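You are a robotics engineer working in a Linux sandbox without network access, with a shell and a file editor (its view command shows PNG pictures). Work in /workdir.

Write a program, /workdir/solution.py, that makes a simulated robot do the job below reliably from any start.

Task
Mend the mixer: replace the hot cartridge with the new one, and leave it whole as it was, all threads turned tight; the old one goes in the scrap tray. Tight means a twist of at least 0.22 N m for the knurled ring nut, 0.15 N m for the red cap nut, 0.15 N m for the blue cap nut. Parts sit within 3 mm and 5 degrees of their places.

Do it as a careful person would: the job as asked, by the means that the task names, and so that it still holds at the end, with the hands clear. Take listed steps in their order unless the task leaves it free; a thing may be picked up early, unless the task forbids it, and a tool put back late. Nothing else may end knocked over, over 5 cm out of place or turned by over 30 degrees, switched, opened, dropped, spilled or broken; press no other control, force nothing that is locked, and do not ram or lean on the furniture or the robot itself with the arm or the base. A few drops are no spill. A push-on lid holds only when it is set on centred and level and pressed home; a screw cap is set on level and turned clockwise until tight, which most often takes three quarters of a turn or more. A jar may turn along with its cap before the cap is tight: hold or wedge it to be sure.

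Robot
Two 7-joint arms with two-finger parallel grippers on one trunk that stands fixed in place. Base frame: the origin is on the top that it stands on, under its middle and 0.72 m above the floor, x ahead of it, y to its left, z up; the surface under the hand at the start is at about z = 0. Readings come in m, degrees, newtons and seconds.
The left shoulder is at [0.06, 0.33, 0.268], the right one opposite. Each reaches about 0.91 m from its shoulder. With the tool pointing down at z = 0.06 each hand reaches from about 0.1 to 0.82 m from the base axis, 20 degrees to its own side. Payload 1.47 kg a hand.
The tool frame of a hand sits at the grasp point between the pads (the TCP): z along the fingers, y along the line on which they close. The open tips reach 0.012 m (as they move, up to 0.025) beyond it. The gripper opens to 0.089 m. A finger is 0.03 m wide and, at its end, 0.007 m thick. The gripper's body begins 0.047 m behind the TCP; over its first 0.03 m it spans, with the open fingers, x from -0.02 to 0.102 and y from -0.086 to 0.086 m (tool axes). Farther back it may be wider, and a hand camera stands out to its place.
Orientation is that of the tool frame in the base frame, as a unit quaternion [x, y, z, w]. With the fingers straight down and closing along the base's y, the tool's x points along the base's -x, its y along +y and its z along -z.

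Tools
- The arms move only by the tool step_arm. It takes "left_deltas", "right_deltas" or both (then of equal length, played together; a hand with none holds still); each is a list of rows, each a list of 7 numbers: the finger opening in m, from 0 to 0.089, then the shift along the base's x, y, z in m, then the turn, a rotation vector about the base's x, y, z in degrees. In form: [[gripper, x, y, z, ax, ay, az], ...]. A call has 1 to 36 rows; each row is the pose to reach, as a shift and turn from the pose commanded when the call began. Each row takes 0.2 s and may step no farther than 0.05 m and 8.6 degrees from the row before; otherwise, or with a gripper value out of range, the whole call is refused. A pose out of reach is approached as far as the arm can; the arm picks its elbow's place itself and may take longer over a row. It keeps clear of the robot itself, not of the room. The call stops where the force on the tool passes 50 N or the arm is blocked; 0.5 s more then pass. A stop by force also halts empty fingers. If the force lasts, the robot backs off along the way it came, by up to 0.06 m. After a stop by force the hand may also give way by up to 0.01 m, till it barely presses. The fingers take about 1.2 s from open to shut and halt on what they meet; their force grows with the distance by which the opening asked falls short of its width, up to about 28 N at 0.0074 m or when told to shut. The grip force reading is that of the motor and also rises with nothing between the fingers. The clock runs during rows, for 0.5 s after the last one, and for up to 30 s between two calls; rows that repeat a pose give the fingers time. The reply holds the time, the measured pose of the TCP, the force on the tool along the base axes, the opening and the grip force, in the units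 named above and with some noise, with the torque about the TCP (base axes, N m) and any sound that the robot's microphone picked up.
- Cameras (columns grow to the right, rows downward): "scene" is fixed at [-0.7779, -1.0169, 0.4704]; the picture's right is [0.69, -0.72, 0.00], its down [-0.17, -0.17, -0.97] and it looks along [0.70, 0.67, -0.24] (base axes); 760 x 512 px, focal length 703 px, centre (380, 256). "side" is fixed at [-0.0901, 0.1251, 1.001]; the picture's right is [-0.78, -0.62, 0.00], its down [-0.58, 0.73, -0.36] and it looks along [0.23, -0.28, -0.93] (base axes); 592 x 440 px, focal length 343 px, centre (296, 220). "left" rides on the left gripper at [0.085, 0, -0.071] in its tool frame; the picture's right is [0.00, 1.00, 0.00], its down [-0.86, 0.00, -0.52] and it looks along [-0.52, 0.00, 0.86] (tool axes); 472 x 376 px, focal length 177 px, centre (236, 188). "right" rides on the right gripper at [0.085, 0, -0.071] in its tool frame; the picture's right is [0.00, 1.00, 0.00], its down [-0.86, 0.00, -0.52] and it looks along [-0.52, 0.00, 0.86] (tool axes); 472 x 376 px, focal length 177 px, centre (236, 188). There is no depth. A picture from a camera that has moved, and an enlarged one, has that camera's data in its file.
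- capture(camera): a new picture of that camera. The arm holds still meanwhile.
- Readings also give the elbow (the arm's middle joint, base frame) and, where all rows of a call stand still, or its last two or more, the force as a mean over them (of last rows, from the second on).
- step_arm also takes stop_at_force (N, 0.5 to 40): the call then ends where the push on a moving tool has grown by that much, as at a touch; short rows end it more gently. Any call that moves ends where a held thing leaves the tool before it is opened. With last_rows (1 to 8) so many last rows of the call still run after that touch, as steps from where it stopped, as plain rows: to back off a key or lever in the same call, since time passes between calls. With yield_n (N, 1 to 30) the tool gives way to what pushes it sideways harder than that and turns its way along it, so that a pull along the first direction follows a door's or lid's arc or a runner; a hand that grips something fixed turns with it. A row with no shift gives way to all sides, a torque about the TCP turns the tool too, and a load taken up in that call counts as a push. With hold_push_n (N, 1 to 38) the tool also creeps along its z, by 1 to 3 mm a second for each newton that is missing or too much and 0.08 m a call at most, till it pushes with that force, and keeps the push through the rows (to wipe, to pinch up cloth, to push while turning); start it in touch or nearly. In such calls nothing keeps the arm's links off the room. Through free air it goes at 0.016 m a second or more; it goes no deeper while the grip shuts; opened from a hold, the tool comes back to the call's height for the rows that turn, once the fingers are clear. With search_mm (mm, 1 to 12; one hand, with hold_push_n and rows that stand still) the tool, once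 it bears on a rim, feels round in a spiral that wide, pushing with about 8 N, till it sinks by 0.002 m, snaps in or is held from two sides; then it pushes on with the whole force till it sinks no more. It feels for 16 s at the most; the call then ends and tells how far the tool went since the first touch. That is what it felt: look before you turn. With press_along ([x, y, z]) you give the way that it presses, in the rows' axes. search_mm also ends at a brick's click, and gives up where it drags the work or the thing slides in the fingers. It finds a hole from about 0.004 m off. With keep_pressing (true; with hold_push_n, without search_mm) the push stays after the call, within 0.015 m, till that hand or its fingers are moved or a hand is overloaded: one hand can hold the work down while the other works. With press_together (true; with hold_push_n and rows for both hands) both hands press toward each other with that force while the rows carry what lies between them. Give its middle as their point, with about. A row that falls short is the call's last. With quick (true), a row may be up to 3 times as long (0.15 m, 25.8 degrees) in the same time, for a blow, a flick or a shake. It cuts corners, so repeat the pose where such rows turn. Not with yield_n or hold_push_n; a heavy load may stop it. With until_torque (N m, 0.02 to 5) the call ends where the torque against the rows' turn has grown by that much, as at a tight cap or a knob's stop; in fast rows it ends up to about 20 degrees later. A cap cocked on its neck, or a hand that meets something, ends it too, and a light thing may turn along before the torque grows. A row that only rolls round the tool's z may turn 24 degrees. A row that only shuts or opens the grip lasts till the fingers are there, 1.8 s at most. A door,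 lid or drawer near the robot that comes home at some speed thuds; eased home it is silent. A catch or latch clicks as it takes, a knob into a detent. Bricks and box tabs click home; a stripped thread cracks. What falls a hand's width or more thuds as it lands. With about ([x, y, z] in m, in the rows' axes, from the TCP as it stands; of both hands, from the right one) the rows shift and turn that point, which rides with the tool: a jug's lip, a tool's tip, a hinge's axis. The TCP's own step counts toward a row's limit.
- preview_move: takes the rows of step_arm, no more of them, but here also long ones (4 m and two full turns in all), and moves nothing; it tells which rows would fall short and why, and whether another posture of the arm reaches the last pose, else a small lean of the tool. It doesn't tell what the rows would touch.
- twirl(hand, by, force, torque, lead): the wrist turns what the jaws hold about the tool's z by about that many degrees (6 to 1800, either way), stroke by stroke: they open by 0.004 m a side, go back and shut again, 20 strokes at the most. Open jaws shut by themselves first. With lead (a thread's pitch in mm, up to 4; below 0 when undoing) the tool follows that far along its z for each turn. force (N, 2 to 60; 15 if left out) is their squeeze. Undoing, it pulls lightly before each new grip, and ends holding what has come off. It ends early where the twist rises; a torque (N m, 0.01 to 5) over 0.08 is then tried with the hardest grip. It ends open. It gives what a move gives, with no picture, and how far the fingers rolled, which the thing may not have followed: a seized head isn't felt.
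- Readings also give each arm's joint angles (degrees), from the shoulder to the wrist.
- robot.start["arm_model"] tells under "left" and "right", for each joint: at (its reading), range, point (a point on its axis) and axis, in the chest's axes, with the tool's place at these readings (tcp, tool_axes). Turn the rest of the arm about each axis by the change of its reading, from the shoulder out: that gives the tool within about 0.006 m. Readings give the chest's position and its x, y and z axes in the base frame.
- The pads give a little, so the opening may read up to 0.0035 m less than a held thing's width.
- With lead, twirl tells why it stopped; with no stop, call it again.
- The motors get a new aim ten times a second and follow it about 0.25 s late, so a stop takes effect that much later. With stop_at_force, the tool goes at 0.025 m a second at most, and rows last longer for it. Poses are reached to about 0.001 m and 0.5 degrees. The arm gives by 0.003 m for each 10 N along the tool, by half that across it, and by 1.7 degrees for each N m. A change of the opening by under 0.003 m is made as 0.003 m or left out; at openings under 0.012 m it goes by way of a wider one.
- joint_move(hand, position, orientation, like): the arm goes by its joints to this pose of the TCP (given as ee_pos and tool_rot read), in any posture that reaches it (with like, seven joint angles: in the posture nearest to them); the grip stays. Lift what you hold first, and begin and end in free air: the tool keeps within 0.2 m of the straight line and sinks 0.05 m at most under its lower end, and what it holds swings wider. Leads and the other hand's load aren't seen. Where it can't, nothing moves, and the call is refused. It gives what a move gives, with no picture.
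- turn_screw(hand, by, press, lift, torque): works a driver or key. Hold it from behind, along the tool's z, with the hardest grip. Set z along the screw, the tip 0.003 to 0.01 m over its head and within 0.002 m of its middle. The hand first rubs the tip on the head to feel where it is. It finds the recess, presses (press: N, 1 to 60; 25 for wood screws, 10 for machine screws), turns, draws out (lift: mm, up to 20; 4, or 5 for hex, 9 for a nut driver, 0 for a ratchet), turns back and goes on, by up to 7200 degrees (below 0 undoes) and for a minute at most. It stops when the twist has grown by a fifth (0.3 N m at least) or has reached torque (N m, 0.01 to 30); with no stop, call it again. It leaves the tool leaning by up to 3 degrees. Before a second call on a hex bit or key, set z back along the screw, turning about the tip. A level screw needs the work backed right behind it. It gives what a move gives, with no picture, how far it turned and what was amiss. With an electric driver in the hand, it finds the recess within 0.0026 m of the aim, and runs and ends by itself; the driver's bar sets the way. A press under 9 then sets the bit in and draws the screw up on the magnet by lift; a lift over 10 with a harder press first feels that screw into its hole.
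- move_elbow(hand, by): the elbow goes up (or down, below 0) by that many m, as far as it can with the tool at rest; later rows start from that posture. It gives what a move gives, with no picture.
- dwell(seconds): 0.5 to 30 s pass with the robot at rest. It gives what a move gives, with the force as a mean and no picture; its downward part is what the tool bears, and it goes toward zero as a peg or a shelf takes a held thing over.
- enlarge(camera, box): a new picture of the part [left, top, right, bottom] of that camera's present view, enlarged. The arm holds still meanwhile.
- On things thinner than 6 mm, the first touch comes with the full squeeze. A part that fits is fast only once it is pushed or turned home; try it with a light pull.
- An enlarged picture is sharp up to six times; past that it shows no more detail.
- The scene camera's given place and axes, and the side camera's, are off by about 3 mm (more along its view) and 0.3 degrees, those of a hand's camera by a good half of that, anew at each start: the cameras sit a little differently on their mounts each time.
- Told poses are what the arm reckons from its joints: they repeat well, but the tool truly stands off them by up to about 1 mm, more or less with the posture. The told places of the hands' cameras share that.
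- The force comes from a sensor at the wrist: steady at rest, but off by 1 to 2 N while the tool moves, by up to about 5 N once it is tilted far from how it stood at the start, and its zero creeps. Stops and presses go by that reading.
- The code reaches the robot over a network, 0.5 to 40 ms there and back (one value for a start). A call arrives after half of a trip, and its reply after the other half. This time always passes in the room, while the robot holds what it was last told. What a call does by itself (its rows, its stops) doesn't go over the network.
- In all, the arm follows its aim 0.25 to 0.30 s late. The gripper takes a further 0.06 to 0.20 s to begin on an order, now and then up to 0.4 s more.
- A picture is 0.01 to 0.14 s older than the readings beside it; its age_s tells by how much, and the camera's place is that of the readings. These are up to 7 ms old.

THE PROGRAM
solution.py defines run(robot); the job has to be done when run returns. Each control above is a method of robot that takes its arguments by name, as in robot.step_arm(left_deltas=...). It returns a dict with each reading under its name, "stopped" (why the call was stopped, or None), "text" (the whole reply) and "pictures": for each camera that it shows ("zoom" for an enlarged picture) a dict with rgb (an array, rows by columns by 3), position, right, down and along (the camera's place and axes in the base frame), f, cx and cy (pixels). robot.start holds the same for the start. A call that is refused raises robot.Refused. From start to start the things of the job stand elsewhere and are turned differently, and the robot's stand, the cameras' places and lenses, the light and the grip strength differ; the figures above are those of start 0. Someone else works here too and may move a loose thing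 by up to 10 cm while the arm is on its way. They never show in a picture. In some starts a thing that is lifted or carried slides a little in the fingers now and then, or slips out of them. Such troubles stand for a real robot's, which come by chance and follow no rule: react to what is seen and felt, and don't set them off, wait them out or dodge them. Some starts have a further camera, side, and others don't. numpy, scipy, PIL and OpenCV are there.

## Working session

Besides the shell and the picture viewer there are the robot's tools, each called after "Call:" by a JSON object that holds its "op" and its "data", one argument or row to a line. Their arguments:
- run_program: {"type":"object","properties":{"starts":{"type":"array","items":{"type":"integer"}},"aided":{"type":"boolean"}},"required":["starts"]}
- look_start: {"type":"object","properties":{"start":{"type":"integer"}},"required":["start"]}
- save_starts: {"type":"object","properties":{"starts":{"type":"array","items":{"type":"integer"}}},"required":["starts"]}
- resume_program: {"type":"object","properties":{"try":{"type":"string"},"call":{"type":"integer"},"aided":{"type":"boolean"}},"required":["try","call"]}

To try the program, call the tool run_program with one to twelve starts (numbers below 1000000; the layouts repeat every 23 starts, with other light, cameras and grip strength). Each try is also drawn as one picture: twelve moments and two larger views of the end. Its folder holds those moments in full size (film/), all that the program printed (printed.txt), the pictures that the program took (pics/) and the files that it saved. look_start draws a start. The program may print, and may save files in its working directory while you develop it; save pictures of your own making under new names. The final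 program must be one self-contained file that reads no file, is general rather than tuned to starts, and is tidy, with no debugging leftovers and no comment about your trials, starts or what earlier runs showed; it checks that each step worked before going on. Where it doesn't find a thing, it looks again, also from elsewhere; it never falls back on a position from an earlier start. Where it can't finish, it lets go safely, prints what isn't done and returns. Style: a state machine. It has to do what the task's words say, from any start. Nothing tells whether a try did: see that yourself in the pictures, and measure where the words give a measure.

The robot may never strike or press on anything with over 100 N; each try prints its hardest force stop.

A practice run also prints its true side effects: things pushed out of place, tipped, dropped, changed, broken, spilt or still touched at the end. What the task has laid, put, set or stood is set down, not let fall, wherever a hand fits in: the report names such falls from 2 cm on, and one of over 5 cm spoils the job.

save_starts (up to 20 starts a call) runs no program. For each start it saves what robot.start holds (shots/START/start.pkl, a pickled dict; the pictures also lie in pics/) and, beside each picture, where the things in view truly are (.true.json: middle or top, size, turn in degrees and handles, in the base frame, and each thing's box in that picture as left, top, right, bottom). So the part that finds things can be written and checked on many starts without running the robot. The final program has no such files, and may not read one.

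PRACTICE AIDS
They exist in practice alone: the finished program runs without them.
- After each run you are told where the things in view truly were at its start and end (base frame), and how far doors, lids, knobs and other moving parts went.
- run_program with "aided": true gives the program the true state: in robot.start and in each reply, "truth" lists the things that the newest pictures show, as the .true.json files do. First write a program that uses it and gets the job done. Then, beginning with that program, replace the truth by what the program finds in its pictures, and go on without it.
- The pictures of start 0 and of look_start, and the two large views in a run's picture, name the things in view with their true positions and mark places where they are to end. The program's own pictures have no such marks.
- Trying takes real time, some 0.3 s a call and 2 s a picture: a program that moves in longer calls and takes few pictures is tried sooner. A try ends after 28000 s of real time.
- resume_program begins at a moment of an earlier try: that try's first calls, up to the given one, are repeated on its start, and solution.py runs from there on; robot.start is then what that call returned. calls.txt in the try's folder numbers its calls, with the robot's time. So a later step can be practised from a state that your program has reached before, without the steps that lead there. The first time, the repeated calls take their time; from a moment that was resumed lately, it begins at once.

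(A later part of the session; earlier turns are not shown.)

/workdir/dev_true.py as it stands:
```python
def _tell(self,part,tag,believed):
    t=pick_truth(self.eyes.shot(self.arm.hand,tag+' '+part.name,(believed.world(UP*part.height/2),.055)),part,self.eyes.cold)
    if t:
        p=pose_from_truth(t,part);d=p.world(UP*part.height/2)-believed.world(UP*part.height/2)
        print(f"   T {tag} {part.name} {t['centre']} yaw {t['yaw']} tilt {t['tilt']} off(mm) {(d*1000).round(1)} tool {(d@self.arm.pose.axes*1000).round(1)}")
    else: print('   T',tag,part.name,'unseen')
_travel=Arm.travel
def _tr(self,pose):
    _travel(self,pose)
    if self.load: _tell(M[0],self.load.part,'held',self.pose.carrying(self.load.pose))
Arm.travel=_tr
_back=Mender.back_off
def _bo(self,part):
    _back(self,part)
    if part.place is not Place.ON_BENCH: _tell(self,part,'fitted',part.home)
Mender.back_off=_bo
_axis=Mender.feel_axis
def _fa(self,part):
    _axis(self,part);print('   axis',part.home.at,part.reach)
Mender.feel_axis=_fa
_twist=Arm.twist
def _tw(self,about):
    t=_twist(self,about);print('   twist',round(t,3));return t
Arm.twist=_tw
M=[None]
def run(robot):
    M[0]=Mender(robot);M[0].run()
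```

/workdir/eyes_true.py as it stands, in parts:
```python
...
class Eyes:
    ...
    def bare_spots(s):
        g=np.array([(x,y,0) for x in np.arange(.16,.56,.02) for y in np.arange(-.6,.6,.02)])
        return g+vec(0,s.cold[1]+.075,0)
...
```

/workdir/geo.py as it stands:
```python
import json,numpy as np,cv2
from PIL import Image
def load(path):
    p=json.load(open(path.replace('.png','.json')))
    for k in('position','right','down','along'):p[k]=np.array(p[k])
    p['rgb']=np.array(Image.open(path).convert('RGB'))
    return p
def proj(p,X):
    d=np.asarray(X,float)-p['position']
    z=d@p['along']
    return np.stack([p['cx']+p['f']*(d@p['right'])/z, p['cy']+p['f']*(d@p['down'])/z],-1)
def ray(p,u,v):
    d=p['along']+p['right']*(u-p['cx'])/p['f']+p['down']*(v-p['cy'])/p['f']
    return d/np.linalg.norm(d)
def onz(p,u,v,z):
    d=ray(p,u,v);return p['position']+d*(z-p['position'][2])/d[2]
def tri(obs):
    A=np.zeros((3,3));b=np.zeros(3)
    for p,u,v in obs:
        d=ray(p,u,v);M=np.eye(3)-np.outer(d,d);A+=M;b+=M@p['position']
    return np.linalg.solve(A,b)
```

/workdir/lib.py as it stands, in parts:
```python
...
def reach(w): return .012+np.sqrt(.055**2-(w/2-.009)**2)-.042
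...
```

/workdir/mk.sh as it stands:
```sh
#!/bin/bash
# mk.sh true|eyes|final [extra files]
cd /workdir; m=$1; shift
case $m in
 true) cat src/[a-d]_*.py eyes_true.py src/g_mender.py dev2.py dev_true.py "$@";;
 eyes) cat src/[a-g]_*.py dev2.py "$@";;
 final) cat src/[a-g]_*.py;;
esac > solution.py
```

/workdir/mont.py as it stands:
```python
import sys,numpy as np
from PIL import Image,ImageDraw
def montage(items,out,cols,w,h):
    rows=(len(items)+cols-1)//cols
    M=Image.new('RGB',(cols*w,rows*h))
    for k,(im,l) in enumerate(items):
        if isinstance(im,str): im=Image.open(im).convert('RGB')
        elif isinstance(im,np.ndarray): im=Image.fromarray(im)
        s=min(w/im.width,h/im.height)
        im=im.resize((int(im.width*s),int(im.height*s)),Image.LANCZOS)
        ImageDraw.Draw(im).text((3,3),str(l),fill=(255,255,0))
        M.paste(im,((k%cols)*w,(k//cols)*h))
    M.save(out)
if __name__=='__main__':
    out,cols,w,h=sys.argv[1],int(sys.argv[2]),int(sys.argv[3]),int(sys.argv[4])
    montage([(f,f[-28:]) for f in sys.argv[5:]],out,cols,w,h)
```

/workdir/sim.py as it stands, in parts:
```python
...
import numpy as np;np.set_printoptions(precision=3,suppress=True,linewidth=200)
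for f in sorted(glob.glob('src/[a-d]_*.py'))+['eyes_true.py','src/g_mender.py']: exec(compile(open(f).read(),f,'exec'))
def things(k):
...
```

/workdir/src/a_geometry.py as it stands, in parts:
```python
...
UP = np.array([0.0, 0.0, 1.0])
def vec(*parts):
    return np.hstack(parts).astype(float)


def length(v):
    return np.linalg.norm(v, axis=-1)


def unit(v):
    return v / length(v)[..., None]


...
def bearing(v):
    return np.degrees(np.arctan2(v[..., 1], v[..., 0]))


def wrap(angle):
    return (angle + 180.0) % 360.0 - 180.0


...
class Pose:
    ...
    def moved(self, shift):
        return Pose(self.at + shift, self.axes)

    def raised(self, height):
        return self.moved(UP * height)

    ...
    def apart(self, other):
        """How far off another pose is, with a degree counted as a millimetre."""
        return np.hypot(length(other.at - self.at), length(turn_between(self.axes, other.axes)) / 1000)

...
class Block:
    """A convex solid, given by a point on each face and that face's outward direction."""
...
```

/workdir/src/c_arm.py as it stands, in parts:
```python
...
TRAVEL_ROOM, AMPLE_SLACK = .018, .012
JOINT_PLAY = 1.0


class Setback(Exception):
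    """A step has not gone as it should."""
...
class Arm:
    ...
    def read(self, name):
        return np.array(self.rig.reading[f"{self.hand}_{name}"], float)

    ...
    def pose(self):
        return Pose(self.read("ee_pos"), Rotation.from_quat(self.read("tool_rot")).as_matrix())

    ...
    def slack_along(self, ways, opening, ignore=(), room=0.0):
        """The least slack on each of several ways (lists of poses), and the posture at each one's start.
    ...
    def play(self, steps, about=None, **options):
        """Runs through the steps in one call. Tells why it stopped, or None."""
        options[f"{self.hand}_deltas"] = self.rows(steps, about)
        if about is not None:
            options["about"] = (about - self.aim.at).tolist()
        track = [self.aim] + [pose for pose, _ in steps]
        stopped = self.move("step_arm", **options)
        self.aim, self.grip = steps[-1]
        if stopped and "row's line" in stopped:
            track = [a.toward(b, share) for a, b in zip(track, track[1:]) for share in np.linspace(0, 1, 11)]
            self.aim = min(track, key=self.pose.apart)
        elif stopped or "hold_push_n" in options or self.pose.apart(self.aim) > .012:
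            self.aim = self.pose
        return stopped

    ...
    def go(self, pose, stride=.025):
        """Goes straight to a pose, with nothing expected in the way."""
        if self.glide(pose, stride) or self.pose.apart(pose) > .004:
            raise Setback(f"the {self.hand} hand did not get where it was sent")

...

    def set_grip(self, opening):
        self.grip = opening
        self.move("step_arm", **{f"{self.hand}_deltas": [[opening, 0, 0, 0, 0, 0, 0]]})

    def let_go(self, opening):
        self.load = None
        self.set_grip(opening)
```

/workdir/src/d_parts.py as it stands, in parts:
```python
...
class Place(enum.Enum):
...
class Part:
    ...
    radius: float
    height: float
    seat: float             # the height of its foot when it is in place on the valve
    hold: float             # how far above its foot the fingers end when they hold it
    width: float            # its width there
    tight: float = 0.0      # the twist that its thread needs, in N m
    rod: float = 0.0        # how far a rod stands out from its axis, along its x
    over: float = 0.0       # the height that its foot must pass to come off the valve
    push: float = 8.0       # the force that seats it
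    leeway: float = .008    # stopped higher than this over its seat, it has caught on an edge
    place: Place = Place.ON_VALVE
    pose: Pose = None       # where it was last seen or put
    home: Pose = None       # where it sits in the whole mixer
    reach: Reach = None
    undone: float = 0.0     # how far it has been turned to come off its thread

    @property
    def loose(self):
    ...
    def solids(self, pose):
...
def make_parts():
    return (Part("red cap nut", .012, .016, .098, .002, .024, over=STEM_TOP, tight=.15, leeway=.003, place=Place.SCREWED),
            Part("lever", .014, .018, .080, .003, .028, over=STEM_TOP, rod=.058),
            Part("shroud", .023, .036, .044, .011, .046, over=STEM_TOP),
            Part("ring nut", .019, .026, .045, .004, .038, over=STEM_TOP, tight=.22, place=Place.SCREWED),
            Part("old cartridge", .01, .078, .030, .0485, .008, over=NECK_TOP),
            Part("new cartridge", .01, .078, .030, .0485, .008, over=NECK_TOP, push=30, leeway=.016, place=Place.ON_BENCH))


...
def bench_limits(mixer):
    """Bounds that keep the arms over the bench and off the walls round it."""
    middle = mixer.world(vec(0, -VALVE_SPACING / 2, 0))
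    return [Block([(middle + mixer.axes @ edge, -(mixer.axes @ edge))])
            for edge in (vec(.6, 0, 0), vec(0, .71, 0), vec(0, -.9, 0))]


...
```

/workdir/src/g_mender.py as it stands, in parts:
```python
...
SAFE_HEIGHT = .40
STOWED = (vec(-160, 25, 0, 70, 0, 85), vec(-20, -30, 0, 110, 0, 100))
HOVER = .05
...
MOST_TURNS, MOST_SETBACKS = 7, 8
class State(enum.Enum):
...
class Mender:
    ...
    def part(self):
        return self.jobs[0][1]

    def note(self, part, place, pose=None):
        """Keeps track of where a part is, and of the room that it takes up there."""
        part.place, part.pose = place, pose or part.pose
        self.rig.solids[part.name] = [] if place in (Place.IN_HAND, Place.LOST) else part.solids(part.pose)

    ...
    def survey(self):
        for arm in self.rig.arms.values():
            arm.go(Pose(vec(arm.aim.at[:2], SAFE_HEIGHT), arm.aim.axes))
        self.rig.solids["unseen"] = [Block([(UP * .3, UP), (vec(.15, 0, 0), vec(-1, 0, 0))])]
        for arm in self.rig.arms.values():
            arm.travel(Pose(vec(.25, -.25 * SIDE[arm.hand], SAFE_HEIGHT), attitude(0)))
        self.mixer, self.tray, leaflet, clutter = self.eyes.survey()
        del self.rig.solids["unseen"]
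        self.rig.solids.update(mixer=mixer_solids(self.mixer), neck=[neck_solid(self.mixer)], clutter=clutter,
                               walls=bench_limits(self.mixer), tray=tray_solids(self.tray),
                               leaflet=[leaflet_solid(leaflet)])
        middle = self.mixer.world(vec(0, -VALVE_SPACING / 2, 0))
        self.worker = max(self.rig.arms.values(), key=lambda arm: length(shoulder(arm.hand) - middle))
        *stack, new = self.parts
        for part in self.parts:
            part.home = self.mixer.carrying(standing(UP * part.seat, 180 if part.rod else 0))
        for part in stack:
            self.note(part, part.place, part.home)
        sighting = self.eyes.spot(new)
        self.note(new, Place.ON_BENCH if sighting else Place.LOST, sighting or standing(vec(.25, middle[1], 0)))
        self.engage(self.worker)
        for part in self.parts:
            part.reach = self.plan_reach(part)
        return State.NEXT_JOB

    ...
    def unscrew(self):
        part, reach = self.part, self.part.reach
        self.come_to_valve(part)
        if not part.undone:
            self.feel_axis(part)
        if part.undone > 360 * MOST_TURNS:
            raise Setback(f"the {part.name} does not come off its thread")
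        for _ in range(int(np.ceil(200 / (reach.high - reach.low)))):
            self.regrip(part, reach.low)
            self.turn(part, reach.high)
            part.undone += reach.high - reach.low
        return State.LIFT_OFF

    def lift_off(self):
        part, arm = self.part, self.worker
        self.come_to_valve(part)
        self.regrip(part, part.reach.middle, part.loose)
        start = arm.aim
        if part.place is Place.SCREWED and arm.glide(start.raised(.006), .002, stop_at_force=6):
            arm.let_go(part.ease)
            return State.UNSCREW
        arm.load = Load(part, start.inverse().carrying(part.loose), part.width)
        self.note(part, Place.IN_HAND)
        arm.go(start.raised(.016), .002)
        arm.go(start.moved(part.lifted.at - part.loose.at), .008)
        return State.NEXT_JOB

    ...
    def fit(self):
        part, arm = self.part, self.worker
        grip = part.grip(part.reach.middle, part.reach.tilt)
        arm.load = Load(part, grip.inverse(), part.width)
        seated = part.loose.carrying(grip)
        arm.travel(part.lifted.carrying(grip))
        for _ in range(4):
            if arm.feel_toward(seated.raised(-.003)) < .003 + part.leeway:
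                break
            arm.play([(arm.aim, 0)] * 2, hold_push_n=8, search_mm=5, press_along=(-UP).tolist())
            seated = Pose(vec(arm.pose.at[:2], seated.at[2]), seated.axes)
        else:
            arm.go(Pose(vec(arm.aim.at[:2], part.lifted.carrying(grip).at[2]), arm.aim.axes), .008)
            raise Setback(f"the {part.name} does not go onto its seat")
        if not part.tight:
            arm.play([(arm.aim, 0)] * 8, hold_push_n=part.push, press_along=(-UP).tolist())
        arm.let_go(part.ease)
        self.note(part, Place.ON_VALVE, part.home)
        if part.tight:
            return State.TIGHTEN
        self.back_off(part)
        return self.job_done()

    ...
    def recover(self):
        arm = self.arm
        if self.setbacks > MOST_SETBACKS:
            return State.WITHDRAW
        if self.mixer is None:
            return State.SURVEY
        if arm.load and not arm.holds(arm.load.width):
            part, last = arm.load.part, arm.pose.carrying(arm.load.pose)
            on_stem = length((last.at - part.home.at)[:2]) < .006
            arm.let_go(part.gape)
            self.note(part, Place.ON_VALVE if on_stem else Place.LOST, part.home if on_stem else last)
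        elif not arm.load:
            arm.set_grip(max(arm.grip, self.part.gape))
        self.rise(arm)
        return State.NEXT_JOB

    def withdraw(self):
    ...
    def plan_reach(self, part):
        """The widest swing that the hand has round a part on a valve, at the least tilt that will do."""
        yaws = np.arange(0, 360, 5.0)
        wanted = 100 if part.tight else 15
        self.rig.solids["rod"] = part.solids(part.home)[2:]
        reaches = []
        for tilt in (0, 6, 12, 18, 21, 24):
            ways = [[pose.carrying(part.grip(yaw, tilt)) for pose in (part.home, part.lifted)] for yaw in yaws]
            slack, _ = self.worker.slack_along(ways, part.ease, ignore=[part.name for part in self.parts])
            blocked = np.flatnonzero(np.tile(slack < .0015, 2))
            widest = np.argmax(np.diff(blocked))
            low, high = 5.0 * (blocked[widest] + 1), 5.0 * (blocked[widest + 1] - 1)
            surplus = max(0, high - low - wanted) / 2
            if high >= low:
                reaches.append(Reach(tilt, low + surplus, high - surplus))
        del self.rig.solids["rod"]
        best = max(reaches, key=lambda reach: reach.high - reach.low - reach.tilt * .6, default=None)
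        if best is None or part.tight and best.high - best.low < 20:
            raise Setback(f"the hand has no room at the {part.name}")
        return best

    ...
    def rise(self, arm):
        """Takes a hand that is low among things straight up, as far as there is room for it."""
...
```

```bash
cd /workdir && cat > pr.sh <<'E'
#!/bin/bash
# pr.sh dir from to [width]: compact log between two call numbers
awk -v a=$2 -v b=$3 '/^  #/{n=substr($1,2)+0} n>=a&&n<=b' runs/$1/printed.txt | sed -E "s/stopped in row/SR/; s/the commanded pose[^\[]*//; s/\((right|left) hand\): the force on the tool changed by as much as was asked;/F/; s/\['stops so far[^]]*\]//; s/ q=\[[^]]*\]//; s/ +/ /g" | cut -c1-${4:-200}
E
./pr.sh 023_start2 333 342; ./pr.sh 023_start2 386 408
```

```text
 #335 step_13 r t=665.0 p=[0.0692, 0.2182, 0.1285] F=[0.2, 0.2, 0.4] Mz=0.07 o=0.0076 g=27.2 {'stop_a': 4} SR 9 F 
 #336 step_7 r t=666.1 p=[0.0692, 0.2182, 0.1284] F=[0.1, 0.4, 0.3] Mz=0.06 o=0.0076 g=27.6 {'stop_a': 4} SR 3 F 
 #337 step_2 r t=683.3 p=[0.0662, 0.2185, 0.1204] F=[0.9, -0.1, 8.8] Mz=0.09 o=0.0076 g=27.7 {'hold_p': 8, 'search': 5} ['the right tool went since the first touch: [-0.0031, 0.0002, -0.0081]']
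 #338 step_5 r t=684.3 p=[0.0664, 0.219, 0.1202] F=[1.2, 3.5, -1.7] Mz=0.03 o=0.0076 g=27.8 {'stop_a': 4} SR 2 F 
 #339 step_5 r t=685.5 p=[0.0665, 0.2184, 0.1202] F=[1.3, 3.1, -1.5] Mz=0.01 o=0.0076 g=27.7 {'stop_a': 4} SR 3 F 
 #340 step_8 r t=687.6 p=[0.0674, 0.2199, 0.1108] F=[2.2, -10.1, 28.9] Mz=0.08 o=0.0076 g=28.2 {'hold_p': 30} 
 #341 step_1 r t=689.8 p=[0.0669, 0.2203, 0.1106] F=[0.3, -0.1, -0.4] Mz=0.04 o=0.0168 g=0.0 
 #342 step_2 r t=690.8 p=[0.064, 0.2157, 0.1349] F=[0.2, 0.0, -0.3] Mz=0.03 o=0.0168 g=0.0 
FIT: the right hand did not get where it was sent
@ recover new cartridge call 342 t=690.8 cpu=29
 #388 step_13 r t=748.4 p=[0.069, 0.2189, 0.1295] F=[0.0, 0.9, 0.0] Mz=0.05 o=0.0076 g=27.8 {'stop_a': 4} SR 9 F 
 #389 step_7 r t=749.5 p=[0.0691, 0.2186, 0.1295] F=[0.1, 0.5, 0.4] Mz=0.04 o=0.0076 g=28.1 {'stop_a': 4} SR 3 F 
 #390 step_2 r t=766.7 p=[0.0647, 0.2225, 0.1205] F=[3.2, -6.5, 7.7] Mz=0.04 o=0.0076 g=27.8 {'hold_p': 8, 'search': 5} ['the right tool went since the first touch: [-0.0043, 0.0042, -0.0089]']
 #391 step_5 r t=767.7 p=[0.0649, 0.2225, 0.1205] F=[0.6, 0.2, 0.2] Mz=0.07 o=0.0076 g=27.6 {'stop_a': 4} SR 2 F 
 #392 step_5 r t=768.7 p=[0.065, 0.2226, 0.1204] F=[0.8, 0.1, 0.3] Mz=0.09 o=0.0076 g=27.4 {'stop_a': 4} SR 2 F 
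 #393 step_8 r t=770.9 p=[0.0649, 0.2249, 0.116] F=[-0.5, -14.3, 30.4] Mz=0.06 o=0.008 g=28.1 {'hold_p': 30} 
 #394 step_1 r t=773.5 p=[0.0627, 0.2244, 0.1162] F=[0.0, 0.3, -0.3] Mz=0.05 o=0.0168 g=0.0 
 #395 step_2 r t=774.5 p=[0.0631, 0.2222, 0.1346] F=[0.2, 0.0, 0.0] Mz=0.04 o=0.0168 g=0.1 
FIT: the right hand did not get where it was sent
@ recover new cartridge call 395 t=774.5 cpu=35
 #396 step_1 r t=775.7 p=[0.0628, 0.2224, 0.1346] F=[0.2, 0.0, -0.4] Mz=0.04 o=0.0336 g=0.0 
 #397 step_2 r t=776.7 p=[0.0631, 0.2227, 0.1495] F=[0.3, -0.1, -0.4] Mz=0.04 o=0.0336 g=0.1 
 #398 step_2 r t=777.8 p=[0.0633, 0.2224, 0.1601] F=[0.2, 0.1, -0.2] Mz=0.03 o=0.0336 g=0.1 
 #399 step_2 r t=778.6 p=[0.0632, 0.2223, 0.1597] F=[0.2, 0.1, -0.4] Mz=0.04 o=0.0336 g=0.1 
 #400 step_2 r t=779.4 p=[0.0632, 0.2223, 0.1597] F=[0.3, 0.1, -0.3] Mz=0.04 o=0.0336 g=0.0 
 #401 step_2 r t=780.3 p=[0.0632, 0.2223, 0.1597] F=[0.1, 0.1, -0.3] Mz=0.03 o=0.0336 g=0.0 
 #402 step_2 r t=781.1 p=[0.0632, 0.2223, 0.1597] F=[0.4, 0.1, -0.3] Mz=0.04 o=0.0336 g=0.0 
 #403 step_2 r t=781.9 p=[0.0632, 0.2223, 0.1597] F=[0.2, 0.2, -0.3] Mz=0.03 o=0.0336 g=0.0 
 #404 step_2 r t=782.8 p=[0.0632, 0.2223, 0.1597] F=[0.2, 0.1, -0.2] Mz=0.04 o=0.0336 g=0.1 
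@ lift_off new cartridge call 404 t=782.8 cpu=36
 #405 step_1 r t=783.7 p=[0.0632, 0.2223, 0.1597] F=[0.1, 0.1, -0.3] Mz=0.03 o=0.0208 g=0.0 
 #406 joint r t=784.6 p=[0.0677, 0.2184, 0.1544] F=[0.2, -0.1, -0.1] Mz=0.04 o=0.0208 g=0.0 
 #407 step_12 r t=787.6 p=[0.0683, 0.2183, 0.107] F=[0.1, 0.0, 0.1] Mz=0.03 o=0.0208 g=0.1 {'stop_a': 5} 
 #408 step_4 r t=789.6 p=[0.0684, 0.2184, 0.1072] F=[0.6, 0.2, 0.1] Mz=0.03 o=0.014 g=28.1 
LIFT_OFF: the fingers did not close on the new cartridge
@ recover new cartridge call 408 t=789.6 cpu=36
```

```bash
cd /workdir && python3 - <<'E'
s=open('src/c_arm.py').read()
s=s.replace('''        elif stopped or "hold_push_n" in options or self.pose.apart(self.aim) > .012:
''','''        elif stopped or "hold_push_n" in options or self.pose.apart(self.aim) > .012 and length(self.force) < 5:
''')
s=s.replace('''    def set_grip(self, opening):''','''    def work(self, step, done):
        """Works something tight along step by step, giving way to what pushes the hand aside.

        Goes on until done(gain of the last step, push) or the greatest push. Tells whether it is done.
        """
        way, rest, finished = unit(step), self.force, False
        for _ in range(24):
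            before = self.pose.at
            force = self.force - rest
            self.play([(self.aim.moved(step + (force - way * (force @ way)) * SIDE_GIVE), self.grip)] * 3)
            push = (rest - self.force) @ way
            finished = done((self.pose.at - before) @ way, push)
            if finished or push > MOST_PUSH:
                break
        self.play([(self.pose, self.grip)] * 2)
        return finished

    def set_grip(self, opening):''')
s=s.replace("JOINT_PLAY = 1.0\n","JOINT_PLAY = 1.0\nMOST_PUSH, SIDE_GIVE = 36.0, .00025     # N; m for each N\n")
open('src/c_arm.py','w').write(s)

s=open('src/d_parts.py').read()
s=s.replace("    push: float = 8.0       # the force that seats it\n","").replace("push=30, leeway=.016","leeway=.0255")
s=s.replace("for edge in (vec(.6, 0, 0), vec(0, .71, 0), vec(0, -.9, 0))]","for edge in (vec(.545, 0, 0), vec(0, .66, 0), vec(0, -.8, 0))]")
open('src/d_parts.py','w').write(s)

s=open('src/g_mender.py').read()
s=s.replace('''        self.rig.solids["unseen"] = [Block([(UP * .3, UP), (vec(.15, 0, 0), vec(-1, 0, 0))])]
''','''        self.rig.solids["unseen"] = UNSEEN
''')
s=s.replace('''STOWED =''','''UNSEEN = [Block([(UP * .3, UP), (vec(.15, 0, 0), vec(-1, 0, 0))]),
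          *(Block([(edge, -edge)]) for edge in (vec(.61, 0, 0), vec(0, .52, 0), vec(0, -.65, 0)))]
STOWED =''')
s=s.replace("for _ in range(int(np.ceil(200 / (reach.high - reach.low)))):","for _ in range(int(np.ceil((150 if part.undone else 900) / (reach.high - reach.low)))):")
s=s.replace('''        arm.go(start.raised(.016), .002)
        arm.go(start''','''        if not arm.work(UP * .005, lambda gain, push: gain > .002 and push < 3):
            arm.let_go(part.ease)
            self.note(part, Place.ON_VALVE)
            raise Setback(f"the {part.name} sits fast")
        arm.go(start''')
s=s.replace("hold_push_n=8, search_mm=5","hold_push_n=8, search_mm=4")
s=s.replace('''            arm.play([(arm.aim, 0)] * 8, hold_push_n=part.push, press_along=(-UP).tolist())
''','''            arm.work(UP * -.004, lambda gain, push: gain < .0008 and push > 6
                     and arm.pose.at[2] < seated.at[2] + .0015)
''')
s=s.replace('''        if self.setbacks > MOST_SETBACKS:
            return State.WITHDRAW
        if self.mixer is None:
            return State.SURVEY
        if arm.load and''','''        if self.mixer is None:
            return State.SURVEY if self.setbacks <= 2 else State.DONE
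        if arm.load and''')
s=s.replace('''        self.rise(arm)
        return State.NEXT_JOB
''','''        if self.setbacks > MOST_SETBACKS:
            return State.WITHDRAW
        self.rise(arm)
        return State.NEXT_JOB
''')
s=s.replace('''            slack, _ = self.worker.slack_along(ways, part.ease, ignore=[part.name for part in self.parts])
''','''            slack = np.min([self.worker.slack_along(ways, opening, ignore=[part.name for part in self.parts])[0]
                            for opening in (part.width, part.ease)], axis=0)
''')
open('src/g_mender.py','w').write(s)
s=open('dev_true.py').read()
s=s.replace("tool {(d@self.arm.pose.axes*1000).round(1)}","tool {(d@self.arm.pose.axes*1000).round(1)} dyaw {wrap(bearing(p.axes[:,0])-bearing(believed.axes[:,0])):.0f}")
open('dev_true.py','w').write(s)
E
sed -i 's/np.arange(.16,.56,.02)/np.arange(.16,.52,.02)/' eyes_true.py
V=-r timeout 500 python3 sim.py 2 0 | sed 's/np.float64//g'; ./pr.sh 023_start2 115 131
```

```text
== 2 new cartridge>r(0.40,-0.13) red cap nut>r(0.20,-0.31) lever>r(0.38,-0.25) shroud>r(0.50,-0.13) ring nut>r(0.30,-0.31) old cartridge>r(0.26,-0.18)lean60The mixer is mended.
[('red cap nut', Reach(tilt=24, low=(280.0), high=(340.0))), ('lever', Reach(tilt=21, low=(140.0), high=(155.0))), ('shroud', Reach(tilt=18, low=(290.0), high=(305.0))), ('ring nut', Reach(tilt=18, low=(280.0), high=(330.0))), ('old cartridge', Reach(tilt=18, low=(297.5), high=(312.5))), ('new cartridge', Reach(tilt=18, low=(297.5), high=(312.5)))]
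   time 37 moves 69
== 0PICK_UP: the camera does not get there
PICK_UP: the camera does not get there
PICK_UP: the camera does not get there
PICK_UP: the camera does not get there
PICK_UP: the camera does not get there
PICK_UP: the camera does not get there
PICK_UP: the camera does not get there
PICK_UP: the camera does not get there
PICK_UP: the camera does not get there
Not done: stand ready the new cartridge, which is on the bench.
Not done: take off the red cap nut, which is screwed on the valve.
Not done: take off the lever, which is on the valve.
Not done: take off the shroud, which is on the valve.
Not done: take off the ring nut, which is screwed on the valve.
Not done: scrap the old cartridge, which is on the valve.
Not done: fit the new cartridge, which is on the bench.
Not done: fit the ring nut, which is screwed on the valve.
Not done: fit the shroud, which is on the valve.
Not done: fit the lever, which is on the valve.
Not done: fit the red cap nut, which is screwed on the valve.
[('red cap nut', Reach(tilt=0, low=(255.0), high=(355.0))), ('lever', Reach(tilt=0, low=(172.5), high=(187.5))), ('shroud', Reach(tilt=0, low=(280.0), high=(295.0))), ('ring nut', Reach(tilt=12, low=(240.0), high=(330.0))), ('old cartridge', Reach(tilt=0, low=(300.0), high=(315.0))), ('new cartridge', Reach(tilt=0, low=(300.0), high=(315.0)))]
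   time 7 moves 6
 #115 joint r t=250.2 p=[0.0698, 0.2205, 0.1568] F=[0.0, -0.2, -0.4] Mz=0.01 o=0.0412 g=0.2 
 #116 step_12 r t=253.1 p=[0.0698, 0.2203, 0.1109] F=[0.0, -0.1, -0.3] Mz=0.01 o=0.0412 g=0.1 {'stop_a': 5} 
 #117 step_4 r t=255.1 p=[0.0698, 0.2202, 0.1113] F=[-0.2, -0.2, -0.3] Mz=0.01 o=0.0276 g=28.2 
 #118 step_9 r t=257.5 p=[0.0697, 0.22, 0.1272] F=[0.0, -0.2, -1.3] Mz=0.01 o=0.0276 g=27.5 
 #119 step_4 r t=258.9 p=[0.07, 0.2204, 0.1578] F=[-0.2, 0.2, -1.0] Mz=0.02 o=0.0276 g=27.8 
@ set_down lever call 119 t=258.9 cpu=9
 #120 joint r t=263.3 p=[0.2458, -0.0034, 0.1903] F=[0.0, 0.3, -0.6] Mz=0.03 o=0.0276 g=27.9 
 #121 joint r t=264.9 p=[0.3773, -0.2377, 0.0801] F=[0.1, 0.4, -0.9] Mz=0.02 o=0.0272 g=27.4 
 T held lever [0.376, -0.21, 0.059] yaw -170.0 tilt 1 off(mm) [-0.4 -1.1 1.1] tool [ 0.8 -0.1 -1.4]
 #124 step_2 r t=266.0 p=[0.3772, -0.2379, 0.0513] F=[0.4, -0.1, -1.0] Mz=0.04 o=0.0272 g=28.1 
 #125 step_7 r t=267.9 p=[0.3771, -0.237, 0.0307] F=[0.2, 0.2, -0.6] Mz=0.03 o=0.0268 g=28.0 {'stop_a': 4} SR 7 F 
 #126 step_2 r t=269.0 p=[0.3774, -0.2369, 0.0306] F=[-0.1, 0.1, -0.4] Mz=0.02 o=0.026 g=27.8 {'stop_a': 4} SR 2 F 
 #127 step_1 r t=270.1 p=[0.3774, -0.237, 0.0307] F=[0.3, 0.2, 0.0] Mz=0.03 o=0.0424 g=0.1 
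 #128 step_2 r t=271.1 p=[0.3764, -0.2373, 0.0804] F=[0.5, 0.0, -0.3] Mz=0.03 o=0.0424 g=0.0 
 #129 joint r t=272.7 p=[0.3377, -0.1559, 0.138] F=[-0.1, 0.0, -0.1] Mz=0.01 o=0.0424 g=0.0 
 sees lever [0.38, -0.21, 0.009] 179.0 0 off [-0.4 -2. -0. ]
@ lift_off shroud call 131 t=272.7 cpu=12
```

```bash
cd /workdir && cat > t3.py <<'E'
from geo import *
from mont import montage
it=[]
for f,my in(('shots/0/pics/000_scene.png',-.15),('shots/2/pics/000_scene.png',.15),('shots/5/pics/000_scene.png',-.15),('shots/7/pics/000_scene.png',.15)):
    p=load(f);im=p['rgb'].copy()
    for dy,c in((.675,(255,0,0)),(.75,(0,255,0))):
        for z in np.arange(0,.6,.03):
            u,v=proj(p,[.64,my+dy,z]);cv2.circle(im,(int(u),int(v)),1,c,-1)
    it.append((im,f))
montage(it,'v/a.png',2,760,512)
E
python3 t3.py
```

```text
(no output)
```

View /workdir/v/a.png

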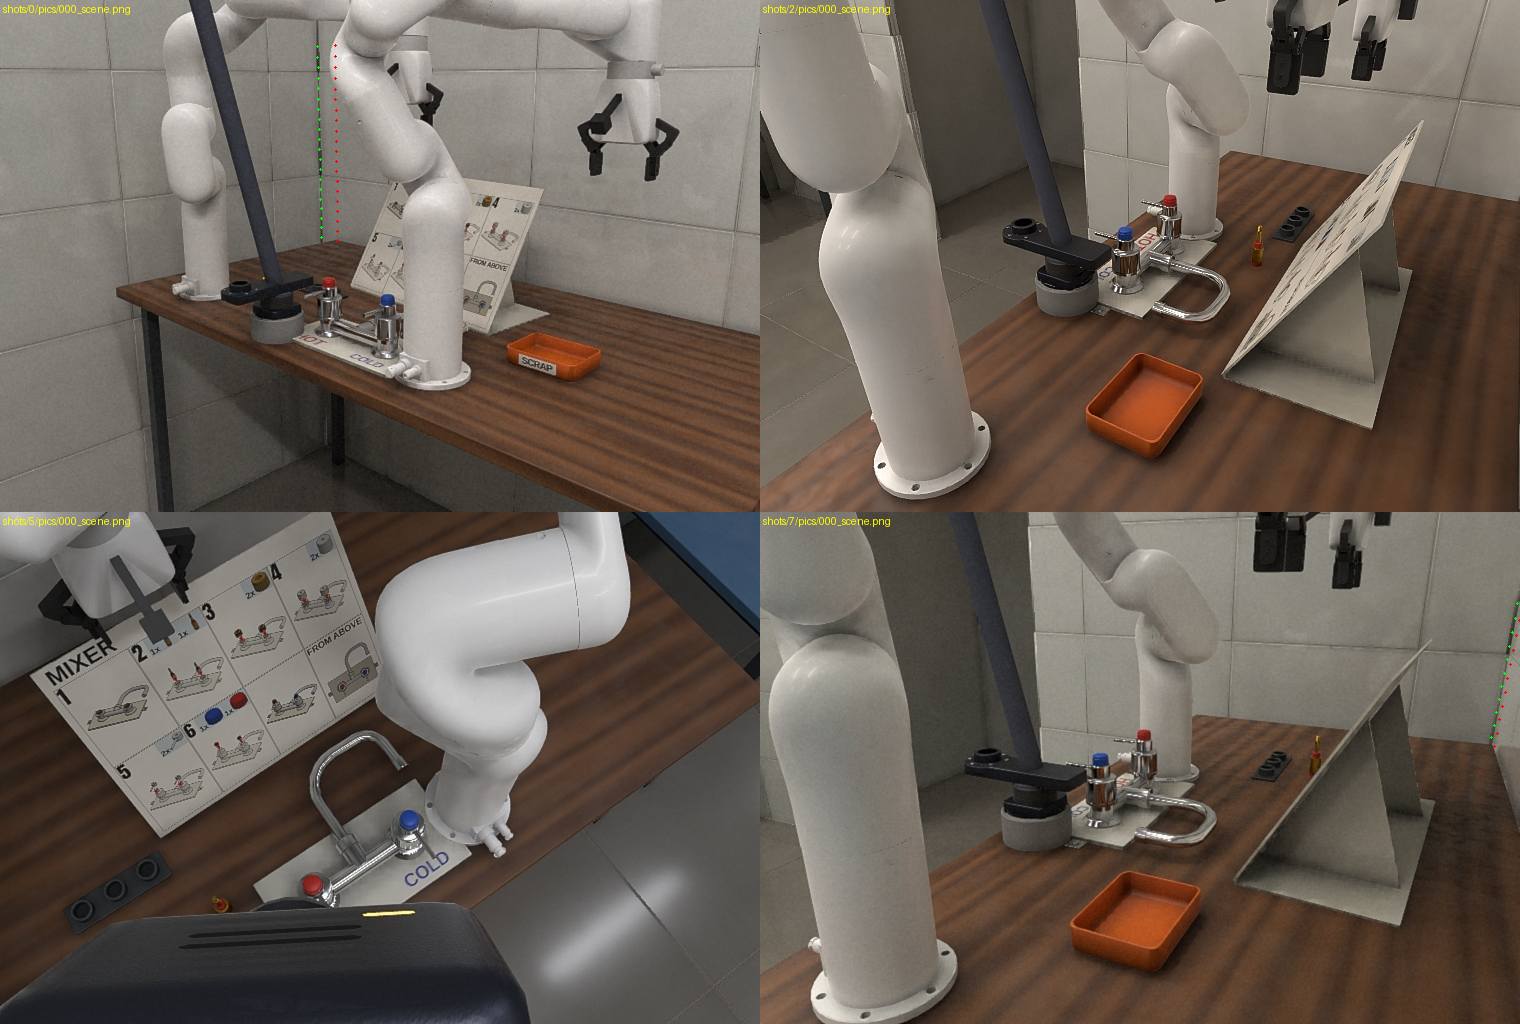

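```bash
cd /workdir && sed -i 's/vec(0, .66, 0), vec(0, -.8, 0)/vec(0, .71, 0), vec(0, -.8, 0)/' src/d_parts.py && sed -i 's/vec(0, .52, 0)/vec(0, .56, 0)/' src/g_mender.py && ./mk.sh true && (export OMP_NUM_THREADS=1 OPENBLAS_NUM_THREADS=1; nohup nice -n 19 python3 sim.py 0 1 5 15 3 4 6 7 8 9 10 11 12 13 14 16 17 18 19 20 21 22 > sim.log 2>&1 &) ; (nohup sh -c 'sleep 120; top -b -n 1 | head -15' > top.log 2>&1 &)
```

```text
(no output)
```

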